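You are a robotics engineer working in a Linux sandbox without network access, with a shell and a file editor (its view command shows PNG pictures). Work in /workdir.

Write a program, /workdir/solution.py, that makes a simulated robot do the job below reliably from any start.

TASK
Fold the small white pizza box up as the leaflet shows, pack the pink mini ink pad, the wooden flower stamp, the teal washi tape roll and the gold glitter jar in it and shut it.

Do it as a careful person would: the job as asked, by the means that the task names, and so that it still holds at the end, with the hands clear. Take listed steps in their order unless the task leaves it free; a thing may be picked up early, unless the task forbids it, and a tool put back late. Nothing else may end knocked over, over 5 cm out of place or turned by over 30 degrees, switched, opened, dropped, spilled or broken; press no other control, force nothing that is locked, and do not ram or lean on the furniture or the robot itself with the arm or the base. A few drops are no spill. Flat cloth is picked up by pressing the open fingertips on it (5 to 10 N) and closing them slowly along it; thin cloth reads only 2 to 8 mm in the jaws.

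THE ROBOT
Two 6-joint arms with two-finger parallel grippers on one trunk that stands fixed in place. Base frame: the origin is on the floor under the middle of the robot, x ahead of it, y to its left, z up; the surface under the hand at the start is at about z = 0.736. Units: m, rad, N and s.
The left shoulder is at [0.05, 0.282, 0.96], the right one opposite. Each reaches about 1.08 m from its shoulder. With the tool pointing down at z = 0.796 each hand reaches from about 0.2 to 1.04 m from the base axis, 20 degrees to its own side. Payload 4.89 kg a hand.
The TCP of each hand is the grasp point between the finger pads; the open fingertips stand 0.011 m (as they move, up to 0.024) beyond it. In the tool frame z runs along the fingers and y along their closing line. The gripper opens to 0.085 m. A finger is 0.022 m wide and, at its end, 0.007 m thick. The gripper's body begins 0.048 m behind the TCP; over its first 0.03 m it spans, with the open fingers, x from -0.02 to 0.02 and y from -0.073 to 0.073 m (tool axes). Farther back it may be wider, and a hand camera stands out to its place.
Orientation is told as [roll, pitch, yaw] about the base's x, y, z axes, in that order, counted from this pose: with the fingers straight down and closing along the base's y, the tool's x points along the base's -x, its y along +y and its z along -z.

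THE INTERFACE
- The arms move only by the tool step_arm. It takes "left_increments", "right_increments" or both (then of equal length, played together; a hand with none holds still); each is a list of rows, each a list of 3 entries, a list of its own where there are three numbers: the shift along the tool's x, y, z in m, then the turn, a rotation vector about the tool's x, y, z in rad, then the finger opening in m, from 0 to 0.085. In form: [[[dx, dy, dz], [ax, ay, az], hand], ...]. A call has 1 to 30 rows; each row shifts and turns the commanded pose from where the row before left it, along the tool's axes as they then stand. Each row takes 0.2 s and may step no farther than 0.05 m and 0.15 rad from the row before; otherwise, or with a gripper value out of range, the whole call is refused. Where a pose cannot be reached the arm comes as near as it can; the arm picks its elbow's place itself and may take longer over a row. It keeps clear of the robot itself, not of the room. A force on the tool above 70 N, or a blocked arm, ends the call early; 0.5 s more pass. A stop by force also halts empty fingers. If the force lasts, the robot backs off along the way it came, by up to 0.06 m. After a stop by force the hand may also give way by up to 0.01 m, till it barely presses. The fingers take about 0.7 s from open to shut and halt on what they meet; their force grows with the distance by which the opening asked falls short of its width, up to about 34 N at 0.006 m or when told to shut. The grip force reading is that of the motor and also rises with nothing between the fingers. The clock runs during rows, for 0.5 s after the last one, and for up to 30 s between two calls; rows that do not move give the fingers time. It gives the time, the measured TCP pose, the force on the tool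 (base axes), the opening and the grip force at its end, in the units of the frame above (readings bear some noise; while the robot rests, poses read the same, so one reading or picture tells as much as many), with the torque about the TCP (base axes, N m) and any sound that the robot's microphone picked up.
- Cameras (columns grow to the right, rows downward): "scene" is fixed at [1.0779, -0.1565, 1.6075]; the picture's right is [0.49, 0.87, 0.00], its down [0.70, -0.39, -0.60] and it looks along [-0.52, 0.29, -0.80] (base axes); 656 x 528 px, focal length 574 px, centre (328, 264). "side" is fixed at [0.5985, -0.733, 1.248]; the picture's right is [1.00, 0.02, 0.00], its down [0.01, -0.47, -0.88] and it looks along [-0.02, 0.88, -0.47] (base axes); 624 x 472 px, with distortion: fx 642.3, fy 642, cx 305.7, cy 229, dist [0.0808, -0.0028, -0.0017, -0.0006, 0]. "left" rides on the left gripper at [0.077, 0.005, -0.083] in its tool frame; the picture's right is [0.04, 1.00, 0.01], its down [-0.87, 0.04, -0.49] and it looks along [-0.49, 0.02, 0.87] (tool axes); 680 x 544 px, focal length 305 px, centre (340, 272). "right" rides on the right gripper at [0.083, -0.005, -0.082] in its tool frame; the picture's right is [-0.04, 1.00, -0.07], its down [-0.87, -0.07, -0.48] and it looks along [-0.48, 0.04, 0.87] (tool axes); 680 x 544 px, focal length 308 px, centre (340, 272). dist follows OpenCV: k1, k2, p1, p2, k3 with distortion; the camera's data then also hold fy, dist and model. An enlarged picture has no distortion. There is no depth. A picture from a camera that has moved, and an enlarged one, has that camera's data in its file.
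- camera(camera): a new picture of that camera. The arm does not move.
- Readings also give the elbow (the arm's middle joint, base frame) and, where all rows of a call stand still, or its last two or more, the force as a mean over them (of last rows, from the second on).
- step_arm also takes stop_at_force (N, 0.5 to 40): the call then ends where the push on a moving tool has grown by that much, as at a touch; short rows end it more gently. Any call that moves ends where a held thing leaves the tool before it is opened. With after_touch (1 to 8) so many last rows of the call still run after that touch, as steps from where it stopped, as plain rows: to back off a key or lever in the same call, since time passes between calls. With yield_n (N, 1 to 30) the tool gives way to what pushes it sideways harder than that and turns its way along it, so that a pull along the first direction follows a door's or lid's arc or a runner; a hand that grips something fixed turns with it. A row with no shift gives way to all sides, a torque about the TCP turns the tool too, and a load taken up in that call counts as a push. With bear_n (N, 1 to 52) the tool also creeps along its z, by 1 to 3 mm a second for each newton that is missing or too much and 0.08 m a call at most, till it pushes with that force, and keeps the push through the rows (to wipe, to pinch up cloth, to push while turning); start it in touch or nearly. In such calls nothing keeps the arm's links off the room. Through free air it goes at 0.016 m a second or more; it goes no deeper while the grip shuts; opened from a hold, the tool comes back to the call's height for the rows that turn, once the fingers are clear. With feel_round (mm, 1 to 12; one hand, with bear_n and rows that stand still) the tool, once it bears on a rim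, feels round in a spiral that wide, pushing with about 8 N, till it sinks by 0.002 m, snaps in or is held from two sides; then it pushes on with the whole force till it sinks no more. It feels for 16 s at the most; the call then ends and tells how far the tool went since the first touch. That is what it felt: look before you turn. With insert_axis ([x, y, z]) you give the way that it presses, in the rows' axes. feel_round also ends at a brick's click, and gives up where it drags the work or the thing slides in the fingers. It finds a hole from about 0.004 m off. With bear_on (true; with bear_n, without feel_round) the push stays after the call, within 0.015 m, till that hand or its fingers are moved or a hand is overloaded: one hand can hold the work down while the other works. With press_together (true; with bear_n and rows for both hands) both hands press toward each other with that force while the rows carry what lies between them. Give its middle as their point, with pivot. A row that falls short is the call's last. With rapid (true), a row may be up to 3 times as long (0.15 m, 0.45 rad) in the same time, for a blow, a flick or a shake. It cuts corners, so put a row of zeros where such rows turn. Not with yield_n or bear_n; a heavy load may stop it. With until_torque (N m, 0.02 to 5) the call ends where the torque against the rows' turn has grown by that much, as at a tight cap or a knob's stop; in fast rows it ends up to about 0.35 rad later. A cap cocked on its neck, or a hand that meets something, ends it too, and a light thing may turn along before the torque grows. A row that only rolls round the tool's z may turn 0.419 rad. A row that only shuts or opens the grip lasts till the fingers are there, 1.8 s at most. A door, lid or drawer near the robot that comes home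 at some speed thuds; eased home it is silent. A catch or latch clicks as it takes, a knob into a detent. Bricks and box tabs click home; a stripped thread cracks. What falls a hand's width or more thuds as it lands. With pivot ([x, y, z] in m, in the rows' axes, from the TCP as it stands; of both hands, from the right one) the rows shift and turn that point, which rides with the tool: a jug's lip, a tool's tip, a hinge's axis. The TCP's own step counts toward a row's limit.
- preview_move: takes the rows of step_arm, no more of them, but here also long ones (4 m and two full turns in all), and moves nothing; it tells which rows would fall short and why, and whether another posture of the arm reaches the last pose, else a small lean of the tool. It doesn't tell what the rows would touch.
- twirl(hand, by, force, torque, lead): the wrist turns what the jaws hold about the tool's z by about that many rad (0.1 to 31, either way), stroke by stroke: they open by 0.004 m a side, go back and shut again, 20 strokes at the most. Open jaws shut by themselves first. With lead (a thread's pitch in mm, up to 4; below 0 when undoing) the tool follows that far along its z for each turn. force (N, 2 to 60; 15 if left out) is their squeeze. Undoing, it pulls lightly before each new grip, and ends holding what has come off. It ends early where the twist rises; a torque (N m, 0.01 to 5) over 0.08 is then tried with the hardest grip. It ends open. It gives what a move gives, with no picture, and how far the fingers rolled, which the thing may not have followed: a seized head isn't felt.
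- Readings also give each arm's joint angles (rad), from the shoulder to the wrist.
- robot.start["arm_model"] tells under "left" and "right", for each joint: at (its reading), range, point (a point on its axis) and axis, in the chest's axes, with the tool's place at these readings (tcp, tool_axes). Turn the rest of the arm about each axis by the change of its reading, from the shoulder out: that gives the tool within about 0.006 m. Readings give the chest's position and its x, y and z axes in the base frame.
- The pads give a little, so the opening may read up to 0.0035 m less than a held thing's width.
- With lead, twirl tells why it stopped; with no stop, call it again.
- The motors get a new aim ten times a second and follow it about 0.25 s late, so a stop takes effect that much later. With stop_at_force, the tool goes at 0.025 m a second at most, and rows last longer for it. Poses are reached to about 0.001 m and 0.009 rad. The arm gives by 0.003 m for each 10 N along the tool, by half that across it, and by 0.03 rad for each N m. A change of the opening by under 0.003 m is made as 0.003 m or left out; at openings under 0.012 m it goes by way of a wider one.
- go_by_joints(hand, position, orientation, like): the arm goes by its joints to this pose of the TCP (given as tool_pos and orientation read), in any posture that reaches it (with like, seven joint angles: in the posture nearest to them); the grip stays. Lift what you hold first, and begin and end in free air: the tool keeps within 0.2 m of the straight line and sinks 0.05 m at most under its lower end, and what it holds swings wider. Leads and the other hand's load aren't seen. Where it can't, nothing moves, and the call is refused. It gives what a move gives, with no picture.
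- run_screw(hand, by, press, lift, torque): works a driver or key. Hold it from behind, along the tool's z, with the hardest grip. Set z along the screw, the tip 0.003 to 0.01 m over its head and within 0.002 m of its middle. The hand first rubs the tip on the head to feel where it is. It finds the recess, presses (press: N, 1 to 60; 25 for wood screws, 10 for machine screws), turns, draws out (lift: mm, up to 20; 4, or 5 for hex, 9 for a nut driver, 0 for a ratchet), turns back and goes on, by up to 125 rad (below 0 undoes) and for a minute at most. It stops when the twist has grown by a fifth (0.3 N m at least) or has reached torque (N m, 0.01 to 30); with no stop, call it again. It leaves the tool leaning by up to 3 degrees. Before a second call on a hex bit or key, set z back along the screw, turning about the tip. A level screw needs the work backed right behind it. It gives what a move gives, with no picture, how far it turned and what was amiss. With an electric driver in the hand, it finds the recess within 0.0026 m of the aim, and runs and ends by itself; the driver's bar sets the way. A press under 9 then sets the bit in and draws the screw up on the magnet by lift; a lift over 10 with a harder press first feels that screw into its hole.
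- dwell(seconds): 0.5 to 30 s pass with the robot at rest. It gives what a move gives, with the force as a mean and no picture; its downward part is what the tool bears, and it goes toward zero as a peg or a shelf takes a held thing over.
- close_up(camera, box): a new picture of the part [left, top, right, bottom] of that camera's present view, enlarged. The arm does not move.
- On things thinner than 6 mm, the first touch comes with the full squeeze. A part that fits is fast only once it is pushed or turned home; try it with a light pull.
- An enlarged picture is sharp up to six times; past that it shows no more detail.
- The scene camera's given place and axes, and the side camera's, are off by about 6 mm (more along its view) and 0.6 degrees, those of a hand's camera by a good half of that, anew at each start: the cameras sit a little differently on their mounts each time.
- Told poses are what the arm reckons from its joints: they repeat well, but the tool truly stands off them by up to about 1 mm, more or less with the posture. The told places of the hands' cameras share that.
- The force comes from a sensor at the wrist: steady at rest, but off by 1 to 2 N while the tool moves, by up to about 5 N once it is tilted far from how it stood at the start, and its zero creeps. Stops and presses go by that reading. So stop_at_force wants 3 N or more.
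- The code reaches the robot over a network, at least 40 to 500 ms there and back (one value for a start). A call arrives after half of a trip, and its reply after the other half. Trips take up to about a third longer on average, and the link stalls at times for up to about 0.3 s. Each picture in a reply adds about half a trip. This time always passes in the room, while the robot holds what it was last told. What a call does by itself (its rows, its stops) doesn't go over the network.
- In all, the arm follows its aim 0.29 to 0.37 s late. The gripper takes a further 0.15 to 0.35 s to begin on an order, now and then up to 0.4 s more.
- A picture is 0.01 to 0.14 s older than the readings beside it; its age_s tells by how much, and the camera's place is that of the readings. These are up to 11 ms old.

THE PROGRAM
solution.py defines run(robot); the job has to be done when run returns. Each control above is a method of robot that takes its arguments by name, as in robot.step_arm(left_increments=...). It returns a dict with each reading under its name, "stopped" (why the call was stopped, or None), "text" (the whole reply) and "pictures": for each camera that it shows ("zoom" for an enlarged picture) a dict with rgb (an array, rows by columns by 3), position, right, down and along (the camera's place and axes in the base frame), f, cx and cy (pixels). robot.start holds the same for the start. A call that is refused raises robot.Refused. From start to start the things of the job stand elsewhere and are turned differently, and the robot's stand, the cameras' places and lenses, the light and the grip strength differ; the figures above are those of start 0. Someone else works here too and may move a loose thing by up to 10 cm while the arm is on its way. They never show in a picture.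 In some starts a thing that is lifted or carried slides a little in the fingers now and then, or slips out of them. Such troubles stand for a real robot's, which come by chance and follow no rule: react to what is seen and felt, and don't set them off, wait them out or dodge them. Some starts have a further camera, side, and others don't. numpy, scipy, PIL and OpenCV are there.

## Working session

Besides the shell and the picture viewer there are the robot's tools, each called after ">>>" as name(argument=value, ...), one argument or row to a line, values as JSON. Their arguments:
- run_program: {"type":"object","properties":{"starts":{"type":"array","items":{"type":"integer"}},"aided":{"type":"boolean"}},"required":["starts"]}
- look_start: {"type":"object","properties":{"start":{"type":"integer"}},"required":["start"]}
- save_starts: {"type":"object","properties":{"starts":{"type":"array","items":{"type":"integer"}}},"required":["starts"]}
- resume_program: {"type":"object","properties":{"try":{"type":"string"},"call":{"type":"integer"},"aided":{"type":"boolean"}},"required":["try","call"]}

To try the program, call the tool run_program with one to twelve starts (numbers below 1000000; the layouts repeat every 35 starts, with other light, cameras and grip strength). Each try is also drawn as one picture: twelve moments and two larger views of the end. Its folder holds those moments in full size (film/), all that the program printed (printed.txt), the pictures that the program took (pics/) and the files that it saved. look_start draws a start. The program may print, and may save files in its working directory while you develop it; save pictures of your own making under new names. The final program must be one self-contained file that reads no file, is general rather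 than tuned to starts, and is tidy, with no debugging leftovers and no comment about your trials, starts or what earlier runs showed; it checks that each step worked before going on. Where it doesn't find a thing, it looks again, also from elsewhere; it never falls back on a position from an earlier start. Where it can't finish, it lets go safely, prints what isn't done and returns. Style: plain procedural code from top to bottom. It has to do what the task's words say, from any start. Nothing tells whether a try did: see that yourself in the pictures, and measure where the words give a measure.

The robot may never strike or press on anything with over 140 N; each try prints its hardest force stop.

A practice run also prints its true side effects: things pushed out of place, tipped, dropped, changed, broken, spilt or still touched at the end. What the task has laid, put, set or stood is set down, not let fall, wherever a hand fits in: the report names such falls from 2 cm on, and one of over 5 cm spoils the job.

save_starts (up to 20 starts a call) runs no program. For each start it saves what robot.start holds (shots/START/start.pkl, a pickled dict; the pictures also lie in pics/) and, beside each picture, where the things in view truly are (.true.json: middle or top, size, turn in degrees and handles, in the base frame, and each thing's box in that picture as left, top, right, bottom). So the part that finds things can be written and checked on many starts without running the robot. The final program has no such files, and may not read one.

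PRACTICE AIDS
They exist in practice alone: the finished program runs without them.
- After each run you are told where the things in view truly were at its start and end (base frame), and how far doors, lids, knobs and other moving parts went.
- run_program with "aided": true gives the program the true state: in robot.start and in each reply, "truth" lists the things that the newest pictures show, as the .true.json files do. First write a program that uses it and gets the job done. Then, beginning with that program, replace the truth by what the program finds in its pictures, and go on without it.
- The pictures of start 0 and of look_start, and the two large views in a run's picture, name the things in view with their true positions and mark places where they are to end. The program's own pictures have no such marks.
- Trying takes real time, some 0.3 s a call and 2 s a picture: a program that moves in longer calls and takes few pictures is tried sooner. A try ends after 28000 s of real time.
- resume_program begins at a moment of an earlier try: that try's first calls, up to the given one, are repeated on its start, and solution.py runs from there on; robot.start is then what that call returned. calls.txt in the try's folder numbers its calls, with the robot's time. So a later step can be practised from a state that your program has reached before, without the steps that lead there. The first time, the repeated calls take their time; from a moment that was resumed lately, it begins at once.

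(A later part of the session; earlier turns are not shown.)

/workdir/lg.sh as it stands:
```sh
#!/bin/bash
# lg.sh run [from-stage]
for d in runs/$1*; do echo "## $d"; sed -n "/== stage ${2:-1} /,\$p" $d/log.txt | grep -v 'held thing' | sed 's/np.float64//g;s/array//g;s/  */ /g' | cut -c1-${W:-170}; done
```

>>> run_program(
  starts=[3,22,31,13],
  aided=true,
)

```text
start 3: the program ran to its end; ended at 757 s after 301 calls; force stops 2, the hardest at 70 N; side effects: none; picture: runs/046_start3/film.png
truly, at the start (base frame, m): small white pizza box middle [0.398, 0.11, 0.742], turned -98.0 degrees; pink mini ink pad middle [0.478, -0.207, 0.76], turned -171.0 degrees; small white pizza box inside top [0.4, 0.11, 0.743], turned -98.0 degrees; wooden flower stamp middle [0.422, -0.152, 0.761], turned -141.0 degrees; teal washi tape roll middle [0.536, -0.162, 0.758], turned 83.0 degrees; gold glitter jar middle [0.5, -0.101, 0.761], turned 170.0 degrees; small white pizza box left lid wing middle [0.609, 0.167, 0.742], turned to 0.0 degrees (shut 90.0, open 0.0); small white pizza box left back ear middle [0.512, 0.19, 0.742], turned to 0.0 degrees (shut 90.0, open 0.0); small white pizza box lid middle [0.593, 0.081, 0.742], turned to 0.0 degrees (shut 90.0, open 0.0); small white pizza box lid flap middle [0.684, 0.068, 0.742], turned to 0.0 degrees (shut 90.0, open 0.0); pizza box leaflet middle [0.876, 0.154, 0.873], turned -84.0 degrees; small white pizza box back wall middle [0.499, 0.095, 0.742], turned to -0.0 degrees (shut 90.0, open 0.0); small goods board middle [0.491, -0.152, 0.744], turned 126.0 degrees; small white pizza box right lid wing middle [0.583, -0.005, 0.742], turned to 0.0 degrees (shut 90.0, open 0.0); small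 white pizza box left side middle [0.413, 0.206, 0.742], turned to 0.0 degrees (shut 90.0, open 0.0); flowered tea towel middle [0.671, -0.497, 0.761], its own corners [[0.637, -0.351, 0.741], [0.721, -0.469, 0.742], [0.624, -0.584, 0.741], [0.69, -0.493, 0.804]], 22% lying open
truly, at the end (base frame, m): small white pizza box middle [0.435, 0.105, 0.742], turned -86.0 degrees; pink mini ink pad middle [0.478, -0.207, 0.76], turned -171.0 degrees; small white pizza box inside top [0.437, 0.105, 0.743], turned -86.0 degrees; wooden flower stamp middle [0.422, -0.152, 0.761], turned -141.0 degrees; teal washi tape roll middle [0.536, -0.162, 0.758], turned 83.0 degrees; gold glitter jar middle [0.5, -0.101, 0.761], turned 170.0 degrees; small white pizza box right lid wing middle [0.599, 0.045, 0.832], turned to 98.1 degrees (shut 90.0, open 0.0); small white pizza box left lid wing middle [0.59, 0.186, 0.832], turned to 95.8 degrees (shut 90.0, open 0.0); small white pizza box right back ear middle [0.519, 0.055, 0.762], turned to 83.6 degrees (shut 90.0, open 0.0); small white pizza box left back ear middle [0.513, 0.165, 0.762], turned to 83.6 degrees (shut 90.0, open 0.0); small white pizza box lid middle [0.602, 0.116, 0.819], turned to 0.4 degrees (shut 90.0, open 0.0); small white pizza box left side middle [0.431, 0.182, 0.761], turned to 88.3 degrees (shut 90.0, open 0.0); small white pizza box right side middle [0.44, 0.028, 0.761], turned to 88.2 degrees (shut 90.0, open 0.0); small white pizza box lid flap middle [0.656, 0.119, 0.885], turned to 59.0 degrees (shut 90.0, open 0.0); small white pizza box back wall middle [0.531, 0.111, 0.755], turned to 41.9 degrees (shut 90.0, open 0.0); small white pizza box left front ear middle [0.354, 0.153, 0.762],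 turned to 89.5 degrees (shut 90.0, open 0.0)
truly, parts that move: small white pizza box left lid wing turns from 90 (shut) to 0 (open) degrees: 0 at the start, 0 to 160 on the way, 95.8 at the end; small white pizza box left back ear turns from 90 (shut) to 0 (open) degrees: 0 at the start, -24.6 to 154.2 on the way, 83.6 at the end; small white pizza box lid turns from 90 (shut) to 0 (open) degrees: 0 at the start, -0.1 to 13.5 on the way, 0.4 at the end; small white pizza box lid flap turns from 90 (shut) to 0 (open) degrees: 0 at the start, 0 to 111.5 on the way, 59 at the end; small white pizza box back wall turns from 90 (shut) to 0 (open) degrees: -0 at the start, -0 to 89.5 on the way, 41.9 at the end; small white pizza box right lid wing turns from 90 (shut) to 0 (open) degrees: 0 at the start, 0 to 163.8 on the way, 98.1 at the end; small white pizza box left side turns from 90 (shut) to 0 (open) degrees: 0 at the start, 0 to 144.6 on the way, 88.3 at the end; small white pizza box left front ear turns from 90 (shut) to 0 (open) degrees: 0 at the start, -24.6 to 153.3 on the way, 89.5 at the end

start 22: the program ran to its end; ended at 796 s after 303 calls; force stops 0; side effects: none; picture: runs/046_start22/film.png
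truly, at the start (base frame, m): small white pizza box middle [0.645, 0.168, 0.749], turned 57.0 degrees; pink mini ink pad middle [0.557, -0.166, 0.766], turned -176.0 degrees; small white pizza box inside top [0.644, 0.169, 0.75], turned 57.0 degrees; wooden flower stamp middle [0.492, -0.156, 0.769], turned -90.0 degrees; teal washi tape roll middle [0.593, -0.082, 0.765], turned 54.0 degrees; gold glitter jar middle [0.508, -0.08, 0.77], turned 126.0 degrees; flowered tea towel middle [0.653, -0.485, 0.769], its own corners [[0.658, -0.335, 0.748], [0.709, -0.47, 0.75], [0.586, -0.557, 0.749], [0.673, -0.486, 0.811]], 22% lying open; small white pizza box back wall middle [0.56, 0.222, 0.749], turned to -0.0 degrees (shut 90.0, open 0.0); small white pizza box left back ear middle [0.509, 0.141, 0.749], turned to 0.0 degrees (shut 90.0, open 0.0); small white pizza box left side middle [0.593, 0.087, 0.749], turned to 0.0 degrees (shut 90.0, open 0.0); small white pizza box right back ear middle [0.612, 0.303, 0.749], turned to 0.0 degrees (shut 90.0, open 0.0); small white pizza box right side middle [0.697, 0.249, 0.749], turned to 0.0 degrees (shut 90.0, open 0.0); small white pizza box lid middle [0.479, 0.274, 0.749], turned to 0.0 degrees (shut 90.0, open 0.0); small goods board middle [0.536, -0.124, 0.752], turned 159.0 degrees; small white pizza box front wall middle [0.73, 0.113, 0.749], turned to -0.0 degrees (shut 90.0, open 0.0); small white pizza box left lid wing middle [0.43, 0.203, 0.749], turned to 0.0 degrees (shut 90.0, open 0.0)
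truly, at the end (base frame, m): small white pizza box middle [0.596, 0.185, 0.749], turned -81.0 degrees; pink mini ink pad middle [0.557, -0.166, 0.766], turned -176.0 degrees; small white pizza box inside top [0.598, 0.185, 0.75], turned -81.0 degrees; wooden flower stamp middle [0.492, -0.156, 0.769], turned -90.0 degrees; teal washi tape roll middle [0.593, -0.082, 0.765], turned 54.0 degrees; gold glitter jar middle [0.508, -0.08, 0.77], turned 126.0 degrees; small white pizza box left lid wing middle [0.742, 0.279, 0.84], turned to 96.0 degrees (shut 90.0, open 0.0); small white pizza box right lid wing middle [0.764, 0.139, 0.84], turned to 94.2 degrees (shut 90.0, open 0.0); small white pizza box left back ear middle [0.667, 0.252, 0.769], turned to 83.4 degrees (shut 90.0, open 0.0); small white pizza box right back ear middle [0.684, 0.143, 0.769], turned to 83.5 degrees (shut 90.0, open 0.0); small white pizza box lid middle [0.761, 0.21, 0.827], turned to 1.1 degrees (shut 90.0, open 0.0); small white pizza box left side middle [0.584, 0.261, 0.769], turned to 88.1 degrees (shut 90.0, open 0.0); small white pizza box right side middle [0.607, 0.109, 0.769], turned to 88.2 degrees (shut 90.0, open 0.0); small white pizza box lid flap middle [0.813, 0.218, 0.894], turned to 58.4 degrees (shut 90.0, open 0.0); small white pizza box back wall middle [0.691, 0.2, 0.762], turned to 41.8 degrees (shut 90.0, open 0.0); small white pizza box left front ear middle [0.51, 0.226, 0.769], turned to 89.7 degrees (shut 90.0, open 0.0)
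truly, parts that move: small white pizza box back wall turns from 90 (shut) to 0 (open) degrees: -0 at the start, -0.5 to 88.7 on the way, 41.8 at the end; small white pizza box left back ear turns from 90 (shut) to 0 (open) degrees: 0 at the start, -22.5 to 151.1 on the way, 83.4 at the end; small white pizza box left side turns from 90 (shut) to 0 (open) degrees: 0 at the start, 0 to 143.9 on the way, 88.1 at the end; small white pizza box right back ear turns from 90 (shut) to 0 (open) degrees: 0 at the start, -20.3 to 153.6 on the way, 83.5 at the end; small white pizza box right side turns from 90 (shut) to 0 (open) degrees: 0 at the start, 0 to 143.1 on the way, 88.2 at the end; small white pizza box lid turns from 90 (shut) to 0 (open) degrees: 0 at the start, 0 to 13.2 on the way, 1.1 at the end; small white pizza box front wall turns from 90 (shut) to 0 (open) degrees: -0 at the start, -0.1 to 90.7 on the way, 89.3 at the end; small white pizza box left lid wing turns from 90 (shut) to 0 (open) degrees: 0 at the start, 0 to 160.5 on the way, 96 at the end

start 31: the program crashed; ended at 659 s after 280 calls; force stops 0; side effects: kit box hangs over the edge; picture: runs/046_start31/film.png
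truly, at the start (base frame, m): small white pizza box middle [0.804, 0.173, 0.75], turned -17.0 degrees; pink mini ink pad middle [0.752, -0.158, 0.768], turned -124.0 degrees; small white pizza box inside top [0.804, 0.175, 0.752], turned -17.0 degrees; wooden flower stamp middle [0.742, -0.065, 0.77], turned 165.0 degrees; teal washi tape roll middle [0.815, -0.12, 0.766], turned 39.0 degrees; gold glitter jar middle [0.803, -0.06, 0.77], turned 9.0 degrees; small white pizza box left back ear middle [0.741, 0.297, 0.75], turned to 0.0 degrees (shut 90.0, open 0.0); small white pizza box left side middle [0.712, 0.2, 0.75], turned to 0.0 degrees (shut 90.0, open 0.0); small white pizza box left lid wing middle [0.778, 0.389, 0.75], turned to 0.0 degrees (shut 90.0, open 0.0); small white pizza box back wall middle [0.833, 0.27, 0.75], turned to -0.0 degrees (shut 90.0, open 0.0); small white pizza box left front ear middle [0.683, 0.102, 0.75], turned to -0.0 degrees (shut 90.0, open 0.0); small white pizza box lid middle [0.86, 0.362, 0.75], turned to 0.0 degrees (shut 90.0, open 0.0); small goods board middle [0.786, -0.101, 0.753], turned 100.0 degrees; small white pizza box front wall middle [0.775, 0.076, 0.75], turned to -0.0 degrees (shut 90.0, open 0.0); small white pizza box wall top middle [0.768, 0.054, 0.75], turned to 0.0 degrees (shut 90.0, open 0.0); small white pizza box lid flap middle [0.886, 0.45, 0.75], turned to 0.0 degrees (shut 90.0, open 0.0)
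truly, at the end (base frame, m): small white pizza box middle [0.596, 0.187, 0.75], turned -91.0 degrees; pink mini ink pad middle [0.754, -0.167, 0.768], turned -122.0 degrees; small white pizza box inside top [0.597, 0.187, 0.752], turned -91.0 degrees; wooden flower stamp middle [0.74, -0.075, 0.77], turned 167.0 degrees; teal washi tape roll middle [0.815, -0.127, 0.766], turned 42.0 degrees; gold glitter jar middle [0.8, -0.067, 0.77], turned 11.0 degrees; small white pizza box left lid wing middle [0.778, 0.271, 0.814], turned to 0.4 degrees (shut 90.0, open 0.0); small white pizza box right lid wing middle [0.776, 0.097, 0.814], turned to 0.1 degrees (shut 90.0, open 0.0); small white pizza box left back ear middle [0.678, 0.241, 0.77], turned to 81.3 degrees (shut 90.0, open 0.0); small white pizza box right back ear middle [0.677, 0.13, 0.77], turned to 81.2 degrees (shut 90.0, open 0.0); small white pizza box left side middle [0.597, 0.264, 0.77], turned to 88.2 degrees (shut 90.0, open 0.0); small white pizza box right side middle [0.595, 0.109, 0.77], turned to 88.2 degrees (shut 90.0, open 0.0); small white pizza box lid middle [0.775, 0.184, 0.813], turned to 1.1 degrees (shut 90.0, open 0.0); small white pizza box back wall middle [0.694, 0.185, 0.761], turned to 31.9 degrees (shut 90.0, open 0.0); small white pizza box left front ear middle [0.518, 0.241, 0.77], turned to 89.5 degrees (shut 90.0, open 0.0); small white pizza box right front ear middle [0.517, 0.135, 0.77], turned to 89.5 degrees (shut 90.0, open 0.0)
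truly, parts that move: small white pizza box left back ear turns from 90 (shut) to 0 (open) degrees: 0 at the start, -17.9 to 154.1 on the way, 81.3 at the end; small white pizza box left side turns from 90 (shut) to 0 (open) degrees: 0 at the start, 0 to 142.2 on the way, 88.2 at the end; small white pizza box left lid wing turns from 90 (shut) to 0 (open) degrees: 0 at the start, 0 to 0.5 on the way, 0.4 at the end; small white pizza box back wall turns from 90 (shut) to 0 (open) degrees: -0 at the start, -0.2 to 86.4 on the way, 31.9 at the end; small white pizza box left front ear turns from 90 (shut) to 0 (open) degrees: -0 at the start, -17.9 to 153.4 on the way, 89.5 at the end; small white pizza box lid turns from 90 (shut) to 0 (open) degrees: 0 at the start, 0 to 14.9 on the way, 1.1 at the end; small white pizza box front wall turns from 90 (shut) to 0 (open) degrees: -0 at the start, -1.5 to 90.9 on the way, 89.3 at the end; small white pizza box wall top turns from 90 (shut) to 0 (open) degrees: 0 at the start, -1 to 79.4 on the way, 79.3 at the end
Traceback (most recent call last):
  File "solution.py", line 1031, in run
    fold_box()
    ~~~~~~~~^^
  File "solution.py", line 1010, in fold_box
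    fold_back_wall()
    ~~~~~~~~~~~~~~^^
  File "solution.py", line 1072, in g
    r = f(*a, **k)
  File "solution.py", line 985, in fold_back_wall
    raise Unfinished('the back wall does not stay folded')
<run_path>.Unfinished: the back wall does not stay folded

start 13: the program crashed; ended at 240 s after 119 calls; force stops 0; side effects: none; picture: runs/046_start13/film.png
truly, at the start (base frame, m): small white pizza box middle [0.782, 0.181, 0.733], turned -140.0 degrees; pink mini ink pad middle [0.776, -0.109, 0.751], turned 178.0 degrees; small white pizza box inside top [0.783, 0.179, 0.734], turned -140.0 degrees; wooden flower stamp middle [0.736, -0.168, 0.752], turned -12.0 degrees; teal washi tape roll middle [0.677, -0.101, 0.749], turned -171.0 degrees; gold glitter jar middle [0.634, -0.171, 0.754], turned 174.0 degrees; small white pizza box right front ear middle [0.642, 0.198, 0.733], turned to 0.0 degrees (shut 90.0, open 0.0); small white pizza box right side middle [0.707, 0.119, 0.733], turned to 0.0 degrees (shut 90.0, open 0.0); small white pizza box inner wall middle [0.688, 0.294, 0.733], turned to 0.0 degrees (shut 90.0, open 0.0); small white pizza box wall top middle [0.702, 0.276, 0.733], turned to 0.0 degrees (shut 90.0, open 0.0); small white pizza box front wall middle [0.717, 0.259, 0.733], turned to -0.0 degrees (shut 90.0, open 0.0); small goods board middle [0.708, -0.132, 0.735], turned -113.0 degrees; flowered tea towel middle [0.761, -0.5, 0.752], its own corners [[0.777, -0.351, 0.732], [0.818, -0.49, 0.734], [0.688, -0.567, 0.732], [0.78, -0.503, 0.795]], 22% lying open; small white pizza box right back ear middle [0.772, 0.042, 0.733], turned to 0.0 degrees (shut 90.0, open 0.0); small white pizza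 box left front ear middle [0.79, 0.321, 0.733], turned to 0.0 degrees (shut 90.0, open 0.0)
truly, at the end (base frame, m): small white pizza box middle [0.624, 0.073, 0.733], turned -70.0 degrees; pink mini ink pad middle [0.778, -0.116, 0.751], turned -176.0 degrees; small white pizza box inside top [0.626, 0.074, 0.734], turned -70.0 degrees; wooden flower stamp middle [0.744, -0.176, 0.752], turned -6.0 degrees; teal washi tape roll middle [0.679, -0.115, 0.749], turned -165.0 degrees; gold glitter jar middle [0.643, -0.191, 0.754], turned 179.0 degrees; small white pizza box right side middle [0.658, -0.017, 0.733], turned to 0.0 degrees (shut 90.0, open 0.0); small white pizza box left side middle [0.591, 0.164, 0.733], turned to 0.1 degrees (shut 90.0, open 0.0); small white pizza box right back ear middle [0.752, 0.019, 0.733], turned to 0.4 degrees (shut 90.0, open 0.0); small white pizza box right front ear middle [0.562, -0.052, 0.733], turned to 0.3 degrees (shut 90.0, open 0.0); small white pizza box left back ear middle [0.685, 0.198, 0.733], turned to 0.1 degrees (shut 90.0, open 0.0); small white pizza box left front ear middle [0.495, 0.128, 0.733], turned to -0.0 degrees (shut 90.0, open 0.0); small white pizza box back wall middle [0.719, 0.109, 0.733], turned to 0.0 degrees (shut 90.0, open 0.0); small goods board middle [0.713, -0.146, 0.735], turned -107.0 degrees; small white pizza box front wall middle [0.529, 0.038, 0.733], turned to 0.0 degrees (shut 90.0, open 0.0); small white pizza box wall top middle [0.508, 0.03, 0.733], turned to 0.0 degrees (shut 90.0, open 0.0)
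truly, parts that move: small white pizza box right front ear turns from 90 (shut) to 0 (open) degrees: 0 at the start, 0 to 0.3 on the way, 0.3 at the end; small white pizza box right side turns from 90 (shut) to 0 (open) degrees: 0 at the start, 0 to 0 on the way, 0 at the end; small white pizza box inner wall turns from 90 (shut) to 0 (open) degrees: 0 at the start, 0 to 0 on the way, 0 at the end; small white pizza box wall top turns from 90 (shut) to 0 (open) degrees: 0 at the start, 0 to 0 on the way, 0 at the end; small white pizza box front wall turns from 90 (shut) to 0 (open) degrees: -0 at the start, -0 to -0 on the way, 0 at the end; small white pizza box right back ear turns from 90 (shut) to 0 (open) degrees: 0 at the start, 0 to 0.4 on the way, 0.4 at the end; small white pizza box left front ear turns from 90 (shut) to 0 (open) degrees: 0 at the start, -0.1 to 0 on the way, -0 at the end; small white pizza box left side turns from 90 (shut) to 0 (open) degrees: 0 at the start, 0 to 0.1 on the way, 0.1 at the end
Traceback (most recent call last):
  File "solution.py", line 1031, in run
    fold_box()
    ~~~~~~~~^^
  File "solution.py", line 1003, in fold_box
    fold_panel(('side', side), side, (76.5 * side, 0), 90 - 90 * side, 39.5, 154, 85, (-50 * side, 0, 70),
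    ~~~~~~~~~~^^^^^^^^^^^^^^^^^^^^^^^^^^^^^^^^^^^^^^^^^^^^^^^^^^^^^^^^^^^^^^^^^^^^^^^^^^^^^^^^^^^^^^^^^^^^
  File "solution.py", line 1072, in g
    r = f(*a, **k)
  File "solution.py", line 828, in fold_panel
    raise Unfinished('a panel of the box does not stay folded')
<run_path>.Unfinished: a panel of the box does not stay folded
```

```bash
cd /workdir; ./lg.sh 046 | sed 's/LS8. RS8. //;s/LBE8. RBE8. //;s/LFE[89]. //;s/RFE[89]. //' | grep -v '== stage [1-7] ' | cut -c1-140
```

```text
## runs/046_start13
[12 11s] search_box (([ 780.3, 180.1, 735.4, -140.3]), (0.8420228818624826))
[27 44s] working_pose [622.1 69.4 730.1 -70. ]
[37 69s] look d [ 0.4 1.3 -0.4] q0.86 | true [ 0.5 -0.3 2.9] y-79 t0
[46 86s] look d [0.8 4.1 0.3] q0.85 | true [ 0.5 -0.1 2.9] y-70 t0
[59 115s] look d [-0. 0.1 -0. ] q0.86 RS=0 | true [ 0.5 -0.1 2.9] y-70 t0
[64 129s] >> ["stopped in row 6 (right hand): the force on the tool changed by as much as was asked; the commanded pose now lies on the row'
[69 136s] look d [0.3 0.1 0. ] q0.87 RS=0 | true [ 0.6 -0.4 2.9] y-70 t0
[74 150s] >> ["stopped in row 6 (right hand): the force on the tool changed by as much as was asked; the commanded pose now lies on the row'
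[79 156s] look d [ 0.1 0.1 -0. ] q0.85 RS=0 | true [ 0.6 -0.5 2.9] y-70 t0
[84 171s] >> ["stopped in row 7 (right hand): the force on the tool changed by as much as was asked; the commanded pose now lies on the row'
[89 177s] look d [ 0.3 -0.1 0. ] q0.87 RS=0 | true [0.8 0.2 2.9] y-70 t0
[94 192s] >> ["stopped in row 6 (right hand): the force on the tool changed by as much as was asked; the commanded pose now lies on the row'
[99 198s] look d [0.2 0.2 0. ] q0.86 RS=0 | true [ 1. -0.1 2.9] y-70 t0
[104 213s] >> ["stopped in row 6 (right hand): the force on the tool changed by as much as was asked; the commanded pose now lies on the row
[109 219s] look d [0.4 0. 0. ] q0.87 RS=0 | true [ 0.9 -0.5 2.9] y-70 t0
[114 234s] >> ["stopped in row 6 (right hand): the force on the tool changed by as much as was asked; the commanded pose now lies on the row
[119 240s] look d [ 0.1 0.2 -0. ] q0.87 RS=0 | true [ 1. -0.7 2.9] y-70 t0
## runs/046_start22
[12 13s] search_box (([650.2, 171.4, 741. , 57.4]), (0.7817374115113965))
[24 46s] working_pose [597.9 184.1 746.9 -82. ]
[34 72s] search_box (([706.9, 105.6, 746.9, 22.4]), (0.8727137878281866))
[38 78s] look d [ 89.3 -50.8 37.2] q0.93 | true [-0.6 0.7 2.1] y23 t0
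[48 106s] look d [1.6 3.7 0.6] q0.92 | true [-0.2 -0.5 2.1] y-81 t0
[61 138s] look d [-0. 4.4 0.5] q0.93 RS=26 | RS27 true [ 0.2 -0.6 2.1] y-81 t0
[74 182s] look d [0.5 0.6 0.3] q0.92 RS=85 | RS85 RBE-8 RFE-8 true [-0.1 -0. 2.1] y-81 t0
[87 214s] look d [ 2.4 -6.4 -0.5] q0.93 LS=25 | LS25 RS85 RBE-8 RFE-8 true [ 0.4 -0.6 2.1] y-81 t0
[100 259s] look d [ 0.4 -0.6 -0.2] q0.87 LS=86 | LBE-10 RBE-8 LFE-10 RFE-8 true [-0.2 -0.8 2.1] y-81 t0
[120 309s] look d [0.3 0.1 0. ] q0.91 LS=86 LFE=82 LBE=80 | LBE79 RBE-8 RFE-8 true [-0. -0.2 2.1] y-81 t0
[140 361s] look d [0.2 0.4 0.1] q0.92 RS=85 RFE=82 RBE=81 | LBE79 RBE80 true [ 0.4 -0.4 2.1] y-81 t0
[140 361s] == stage 8 fold_front () [603.4 186.4 746.9 -81.2]
[153 392s] look d [ 5. 1. -0.1] q0.89 IW=27 | LBE79 RBE80 IW27 true [-0.8 -1.3 2.1] y-81 t0
[178 452s] >> ['heard: click, click']
[185 461s] look d [ 3.6 0. -0.6] q0.96 LS=88 RS=88 LBE=81 RBE=83 | LBE79 RBE80 FW89 WT79 IW100 true [ 0.2 -2. 2.1] y-82 t0
[185 461s] == stage 9 make_room_for ('lid', ['back', 'lid', [612. 187.5 746.9 -81.8]
[196 486s] look d [-0.1 1.2 -0.1] q0.95 | LBE79 RBE80 FW89 WT79 IW100 true [-0.6 -1.8 2.1] y-82 t0
[196 486s] == stage 10 fold_back_wall () [595.9 188.6 746.9 -82. ]
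[217 559s] look d [ 0.9 0.2 -0.1] q0.90 FLOOR=40 | WT79 IW100 true [ 0.3 -1.7 2.5] y-82 t41
[217 559s] == stage 11 fold_panel (('wing', 1), 1, (72.35, [596.8 188.8 746.9 -82. ]
[230 593s] look d [0.4 3.6 0.5] q0.85 RW=28 | WT79 RW29 true [ 0.2 -1. 1.5] y-81 t41
[243 637s] look d [0.1 0.3 0. ] q0.85 RW=94 | WT79 RW94 true [ 0.4 -1.2 1.5] y-81 t41
[243 637s] == stage 12 fold_panel (('wing', -1), -1, (-72. [597.3 192.7 746.9 -81.5]
[256 671s] look d [ 1.8 -5.5 -0.3] q0.85 LW=28 | BW40 WT79 LW28 RW94 true [ 0.7 -1.1 2.6] y-82 t40
[269 716s] look d [ 0.2 -0.1 -0.1] q0.86 LW=98 | WT79 LW96 RW94 true [ 0.6 -1.3 2.6] y-82 t40
[269 716s] == stage 13 fold_panel ('flap', -1, (-15, 273.7 [599.3 187.1 746.9 -81.9]
[282 748s] look d [-1.8 -1.5 0.4] q0.81 FLAP=32 | BW40 FLAP34 LW96 RW94 true [ 0.4 -0.4 2.6] y-81 t40
[295 777s] look d [ 0.4 -0. 0. ] q0.80 FLAP=57 | BW40 FLAP58 LW96 RW94 true [ 0.3 -0.8 2.6] y-81 t40
[295 777s] == stage 14 tip_back () [597.8 185.6 746.9 -81.4]
[303 795s] look d [-1.4 -0.4 -0. ] q0.82 | BW42 FLAP58 LW96 RW94 true [ 0.1 -0.5 2.1] y-81 t0
[303 795s] == stage 15 make_room_for ('packing', ['floor', (' [596.4 185.2 746.9 -81.4]
## runs/046_start3
[12 11s] search_box (([397. , 113.9, 738.3, -98.5]), (0.899279897260218))
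[25 45s] working_pose [413.9 102.6 739.4 -86. ]
[34 65s] look d [ 2.2 -2.9 -0.4] q0.92 | true [ 0.6 -0.2 2.6] y-86 t0
[40 84s] >> ['stopped in row 12 (left hand): the force on the tool passed its limit at 70 N (the readings are from after the stop); the comm
[45 90s] look d [-0.2 7.4 0.4] q0.95 RS=0 | true [0. 0.1 2.6] y-86 t0
[58 122s] look d [0. 4.1 0.4] q0.93 RS=24 | RS27 true [0.1 0.1 2.6] y-86 t0
[71 166s] look d [0.5 0.5 0.2] q0.93 RS=85 | RS86 RBE-11 RFE-12 true [0.7 0.5 2.6] y-85 t0
[85 200s] look d [ 1.7 -5.5 -0.2] q0.93 LS=25 | LS25 RS86 RBE-11 RFE-12 true [0.2 0.9 2.6] y-86 t0
[98 244s] look d [ 0.7 -0.1 -0.3] q0.86 LS=85 | LBE-11 RBE-11 LFE-11 RFE-12 true [1. 0.1 2.6] y-86 t0
[118 294s] look d [ 0.8 -0.1 -0.1] q0.89 LS=86 LFE=82 LBE=80 | LBE81 RBE-11 RFE-11 true [0.9 0.4 2.6] y-86 t0
[139 344s] look d [ 0.3 -0.3 -0. ] q0.91 RS=85 RFE=82 RBE=80 | RFE79 true [0.5 0.1 2.6] y-86 t0
[139 344s] == stage 8 fold_front () [419.8 105.5 739.4 -86.1]
[145 363s] >> ['stopped in row 13 (left hand): the force on the tool passed its limit at 70 N (the readings are from after the stop); the co
[150 368s] look d [10.4 0.1 0. ] q0.89 IW=0 | RFE79 true [ 0.6 -0.3 2.6] y-86 t0
[162 395s] look d [ 4. 1. -0.1] q0.89 IW=28 | RFE79 IW27 true [ 0.6 -0.3 2.6] y-86 t0
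[185 447s] >> ['heard: click, click']
[192 456s] look d [ 0.6 -0.4 -0.4] q0.94 LS=88 RS=87 LBE=80 RBE=80 | FW89 WT81 IW98 true [0.3 0.1 2.6] y-87 t0
[192 456s] == stage 9 make_room_for ('lid', ['back', 'lid', [434.9 106.3 739.4 -86.6]
[192 456s] == stage 10 fold_back_wall () [434.9 106.3 739.4 -86.6]
[214 527s] look d [ 0.9 0.1 -0. ] q0.94 FLOOR=41 | WT81 IW98 true [0.6 0.2 2. ] y-87 t41
[214 527s] == stage 11 fold_panel (('wing', 1), 1, (72.35, [435.8 106.4 739.4 -86.6]
[228 561s] look d [0.8 4.3 0. ] q0.86 RW=26 | WT81 RW30 true [ 0.9 -0.6 2. ] y-86 t41
[241 605s] look d [ 0.1 0.1 -0. ] q0.87 RW=97 | WT81 RW98 true [ 1. -0.7 2. ] y-86 t41
[241 605s] == stage 12 fold_panel (('wing', -1), -1, (-72. [436.7 110.8 739.4 -86.6]
[254 638s] look d [ 1. -4.1 -0.1] q0.85 LW=29 | BW40 WT81 LW30 RW98 true [ 0.8 -0.8 2.1] y-87 t40
[267 681s] look d [-0.2 0.1 -0. ] q0.83 LW=96 | WT81 LW96 RW98 true [0.9 0.4 2.1] y-87 t40
[267 681s] == stage 13 fold_panel ('flap', -1, (-15, 273.7 [437.5 106.8 739.4 -86.7]
[280 711s] look d [-1.1 -0.7 0.2] q0.80 FLAP=32 | BW40 FLAP34 LW96 RW98 true [0.3 0.5 2.1] y-87 t40
[293 739s] look d [0. 0.1 0. ] q0.79 FLAP=57 | BW40 FLAP59 LW96 RW98 true [0.3 0.5 2.1] y-86 t40
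[293 739s] == stage 14 tip_back () [436.5 106.1 739.4 -86.5]
[301 757s] look d [-1.4 -0.1 -0.1] q0.76 | BW42 FLAP59 LW96 RW98 true [ 1.1 -0.2 2.6] y-86 t0
[301 757s] == stage 15 make_room_for ('packing', ['floor', (' [435.1 106.1 739.4 -86.6]
## runs/046_start31
[12 12s] search_box (([802.6, 170. , 750.9, -16.5]), (0.9208898530685226))
[26 46s] working_pose [667.9 125. 749.4 -90. ]
[36 71s] search_box (([736.1, 120.4, 749.4, -56.3]), (0.8920353985298874))
[41 78s] look d [ 56.5 -10. 24.4] q0.87 | true [ 0.4 -0.2 0.6] y-56 t0
[51 99s] search_box (([690.1, 110.1, 749.4, -76.9]), (0.8640255479468644))
[51 99s] look d [ 15.8 -15.3 8.9] q0.86 | true [1.3 0.6 1.6] y-77 t0
[60 117s] look d [-0.2 -2.6 0.8] q0.91 | true [0.4 0.3 0.6] y-89 t0
[73 149s] look d [1.1 3.2 0.5] q0.93 RS=27 | RS28 true [0.5 0.2 0.6] y-89 t0
[86 193s] look d [1.1 0.6 0.1] q0.93 RS=84 | RS84 RBE-5 RFE-5 true [0.1 0.2 0.6] y-89 t0
[99 224s] look d [ 1.6 -6.2 -0.4] q0.93 LS=26 | LS26 RS84 RBE-5 RFE-5 true [-0.2 -0.4 0.6] y-89 t0
[112 267s] look d [ 0.7 -0.7 -0.4] q0.91 LS=85 | LBE-6 RBE-5 LFE-6 RFE-5 true [ 0.2 -0.1 0.6] y-89 t0
[133 318s] look d [0.3 0. 0.1] q0.92 LS=86 LFE=80 LBE=81 | LBE81 RBE-5 RFE-5 true [ 0.2 -0.4 0.6] y-89 t0
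[153 367s] look d [ 0.4 -0.1 -0. ] q0.93 RS=84 RFE=81 RBE=81 | true [0.2 0.1 0.6] y-89 t0
[163 391s] look d [-1.1 0.4 -0.2] q0.92 | true [0.5 0.2 0.6] y-90 t0
[163 391s] == stage 8 fold_front () [727.8 119.5 749.4 -89.5]
[176 421s] look d [ 4.4 1.5 -0.2] q0.88 IW=30 | IW27 true [ 0.1 -0.2 0.6] y-90 t0
[201 479s] >> ['heard: click, click']
[208 487s] look d [ 1.6 -0.8 -0.2] q0.91 LS=89 RS=89 LBE=82 RBE=82 | FW89 WT79 IW99 true [ 0.2 -0.8 0.6] y-90 t0
[208 487s] == stage 9 make_room_for ('lid', ['back', 'lid', [733.8 120.2 749.4 -89.9]
[219 514s] look d [-0.5 1.2 -0. ] q0.92 | LS90 RS88 FW89 WT79 IW99 true [-0.5 -0.3 0.6] y-90 t0
[219 514s] == stage 10 fold_back_wall () [589.3 185.5 749.4 -89.9]
[240 583s] look d [ 0.2 0.1 -0.5] q0.82 BW=38 | BW37 true [-0.4 -0.5 0.6] y-90 t0
[253 608s] look d [ 2.6 0.6 -0.1] q0.82 BW=35 | BW34 true [ 0.2 -0.1 0.6] y-91 t0
[267 634s] look d [ 2.2 0.4 -0.2] q0.81 BW=34 | BW33 true [-0.5 -0.3 0.6] y-91 t0
[280 659s] look d [ 1.7 -0.1 -0. ] q0.83 BW=33 | BW32 true [-0.5 -0. 0.6] y-91 t0
```

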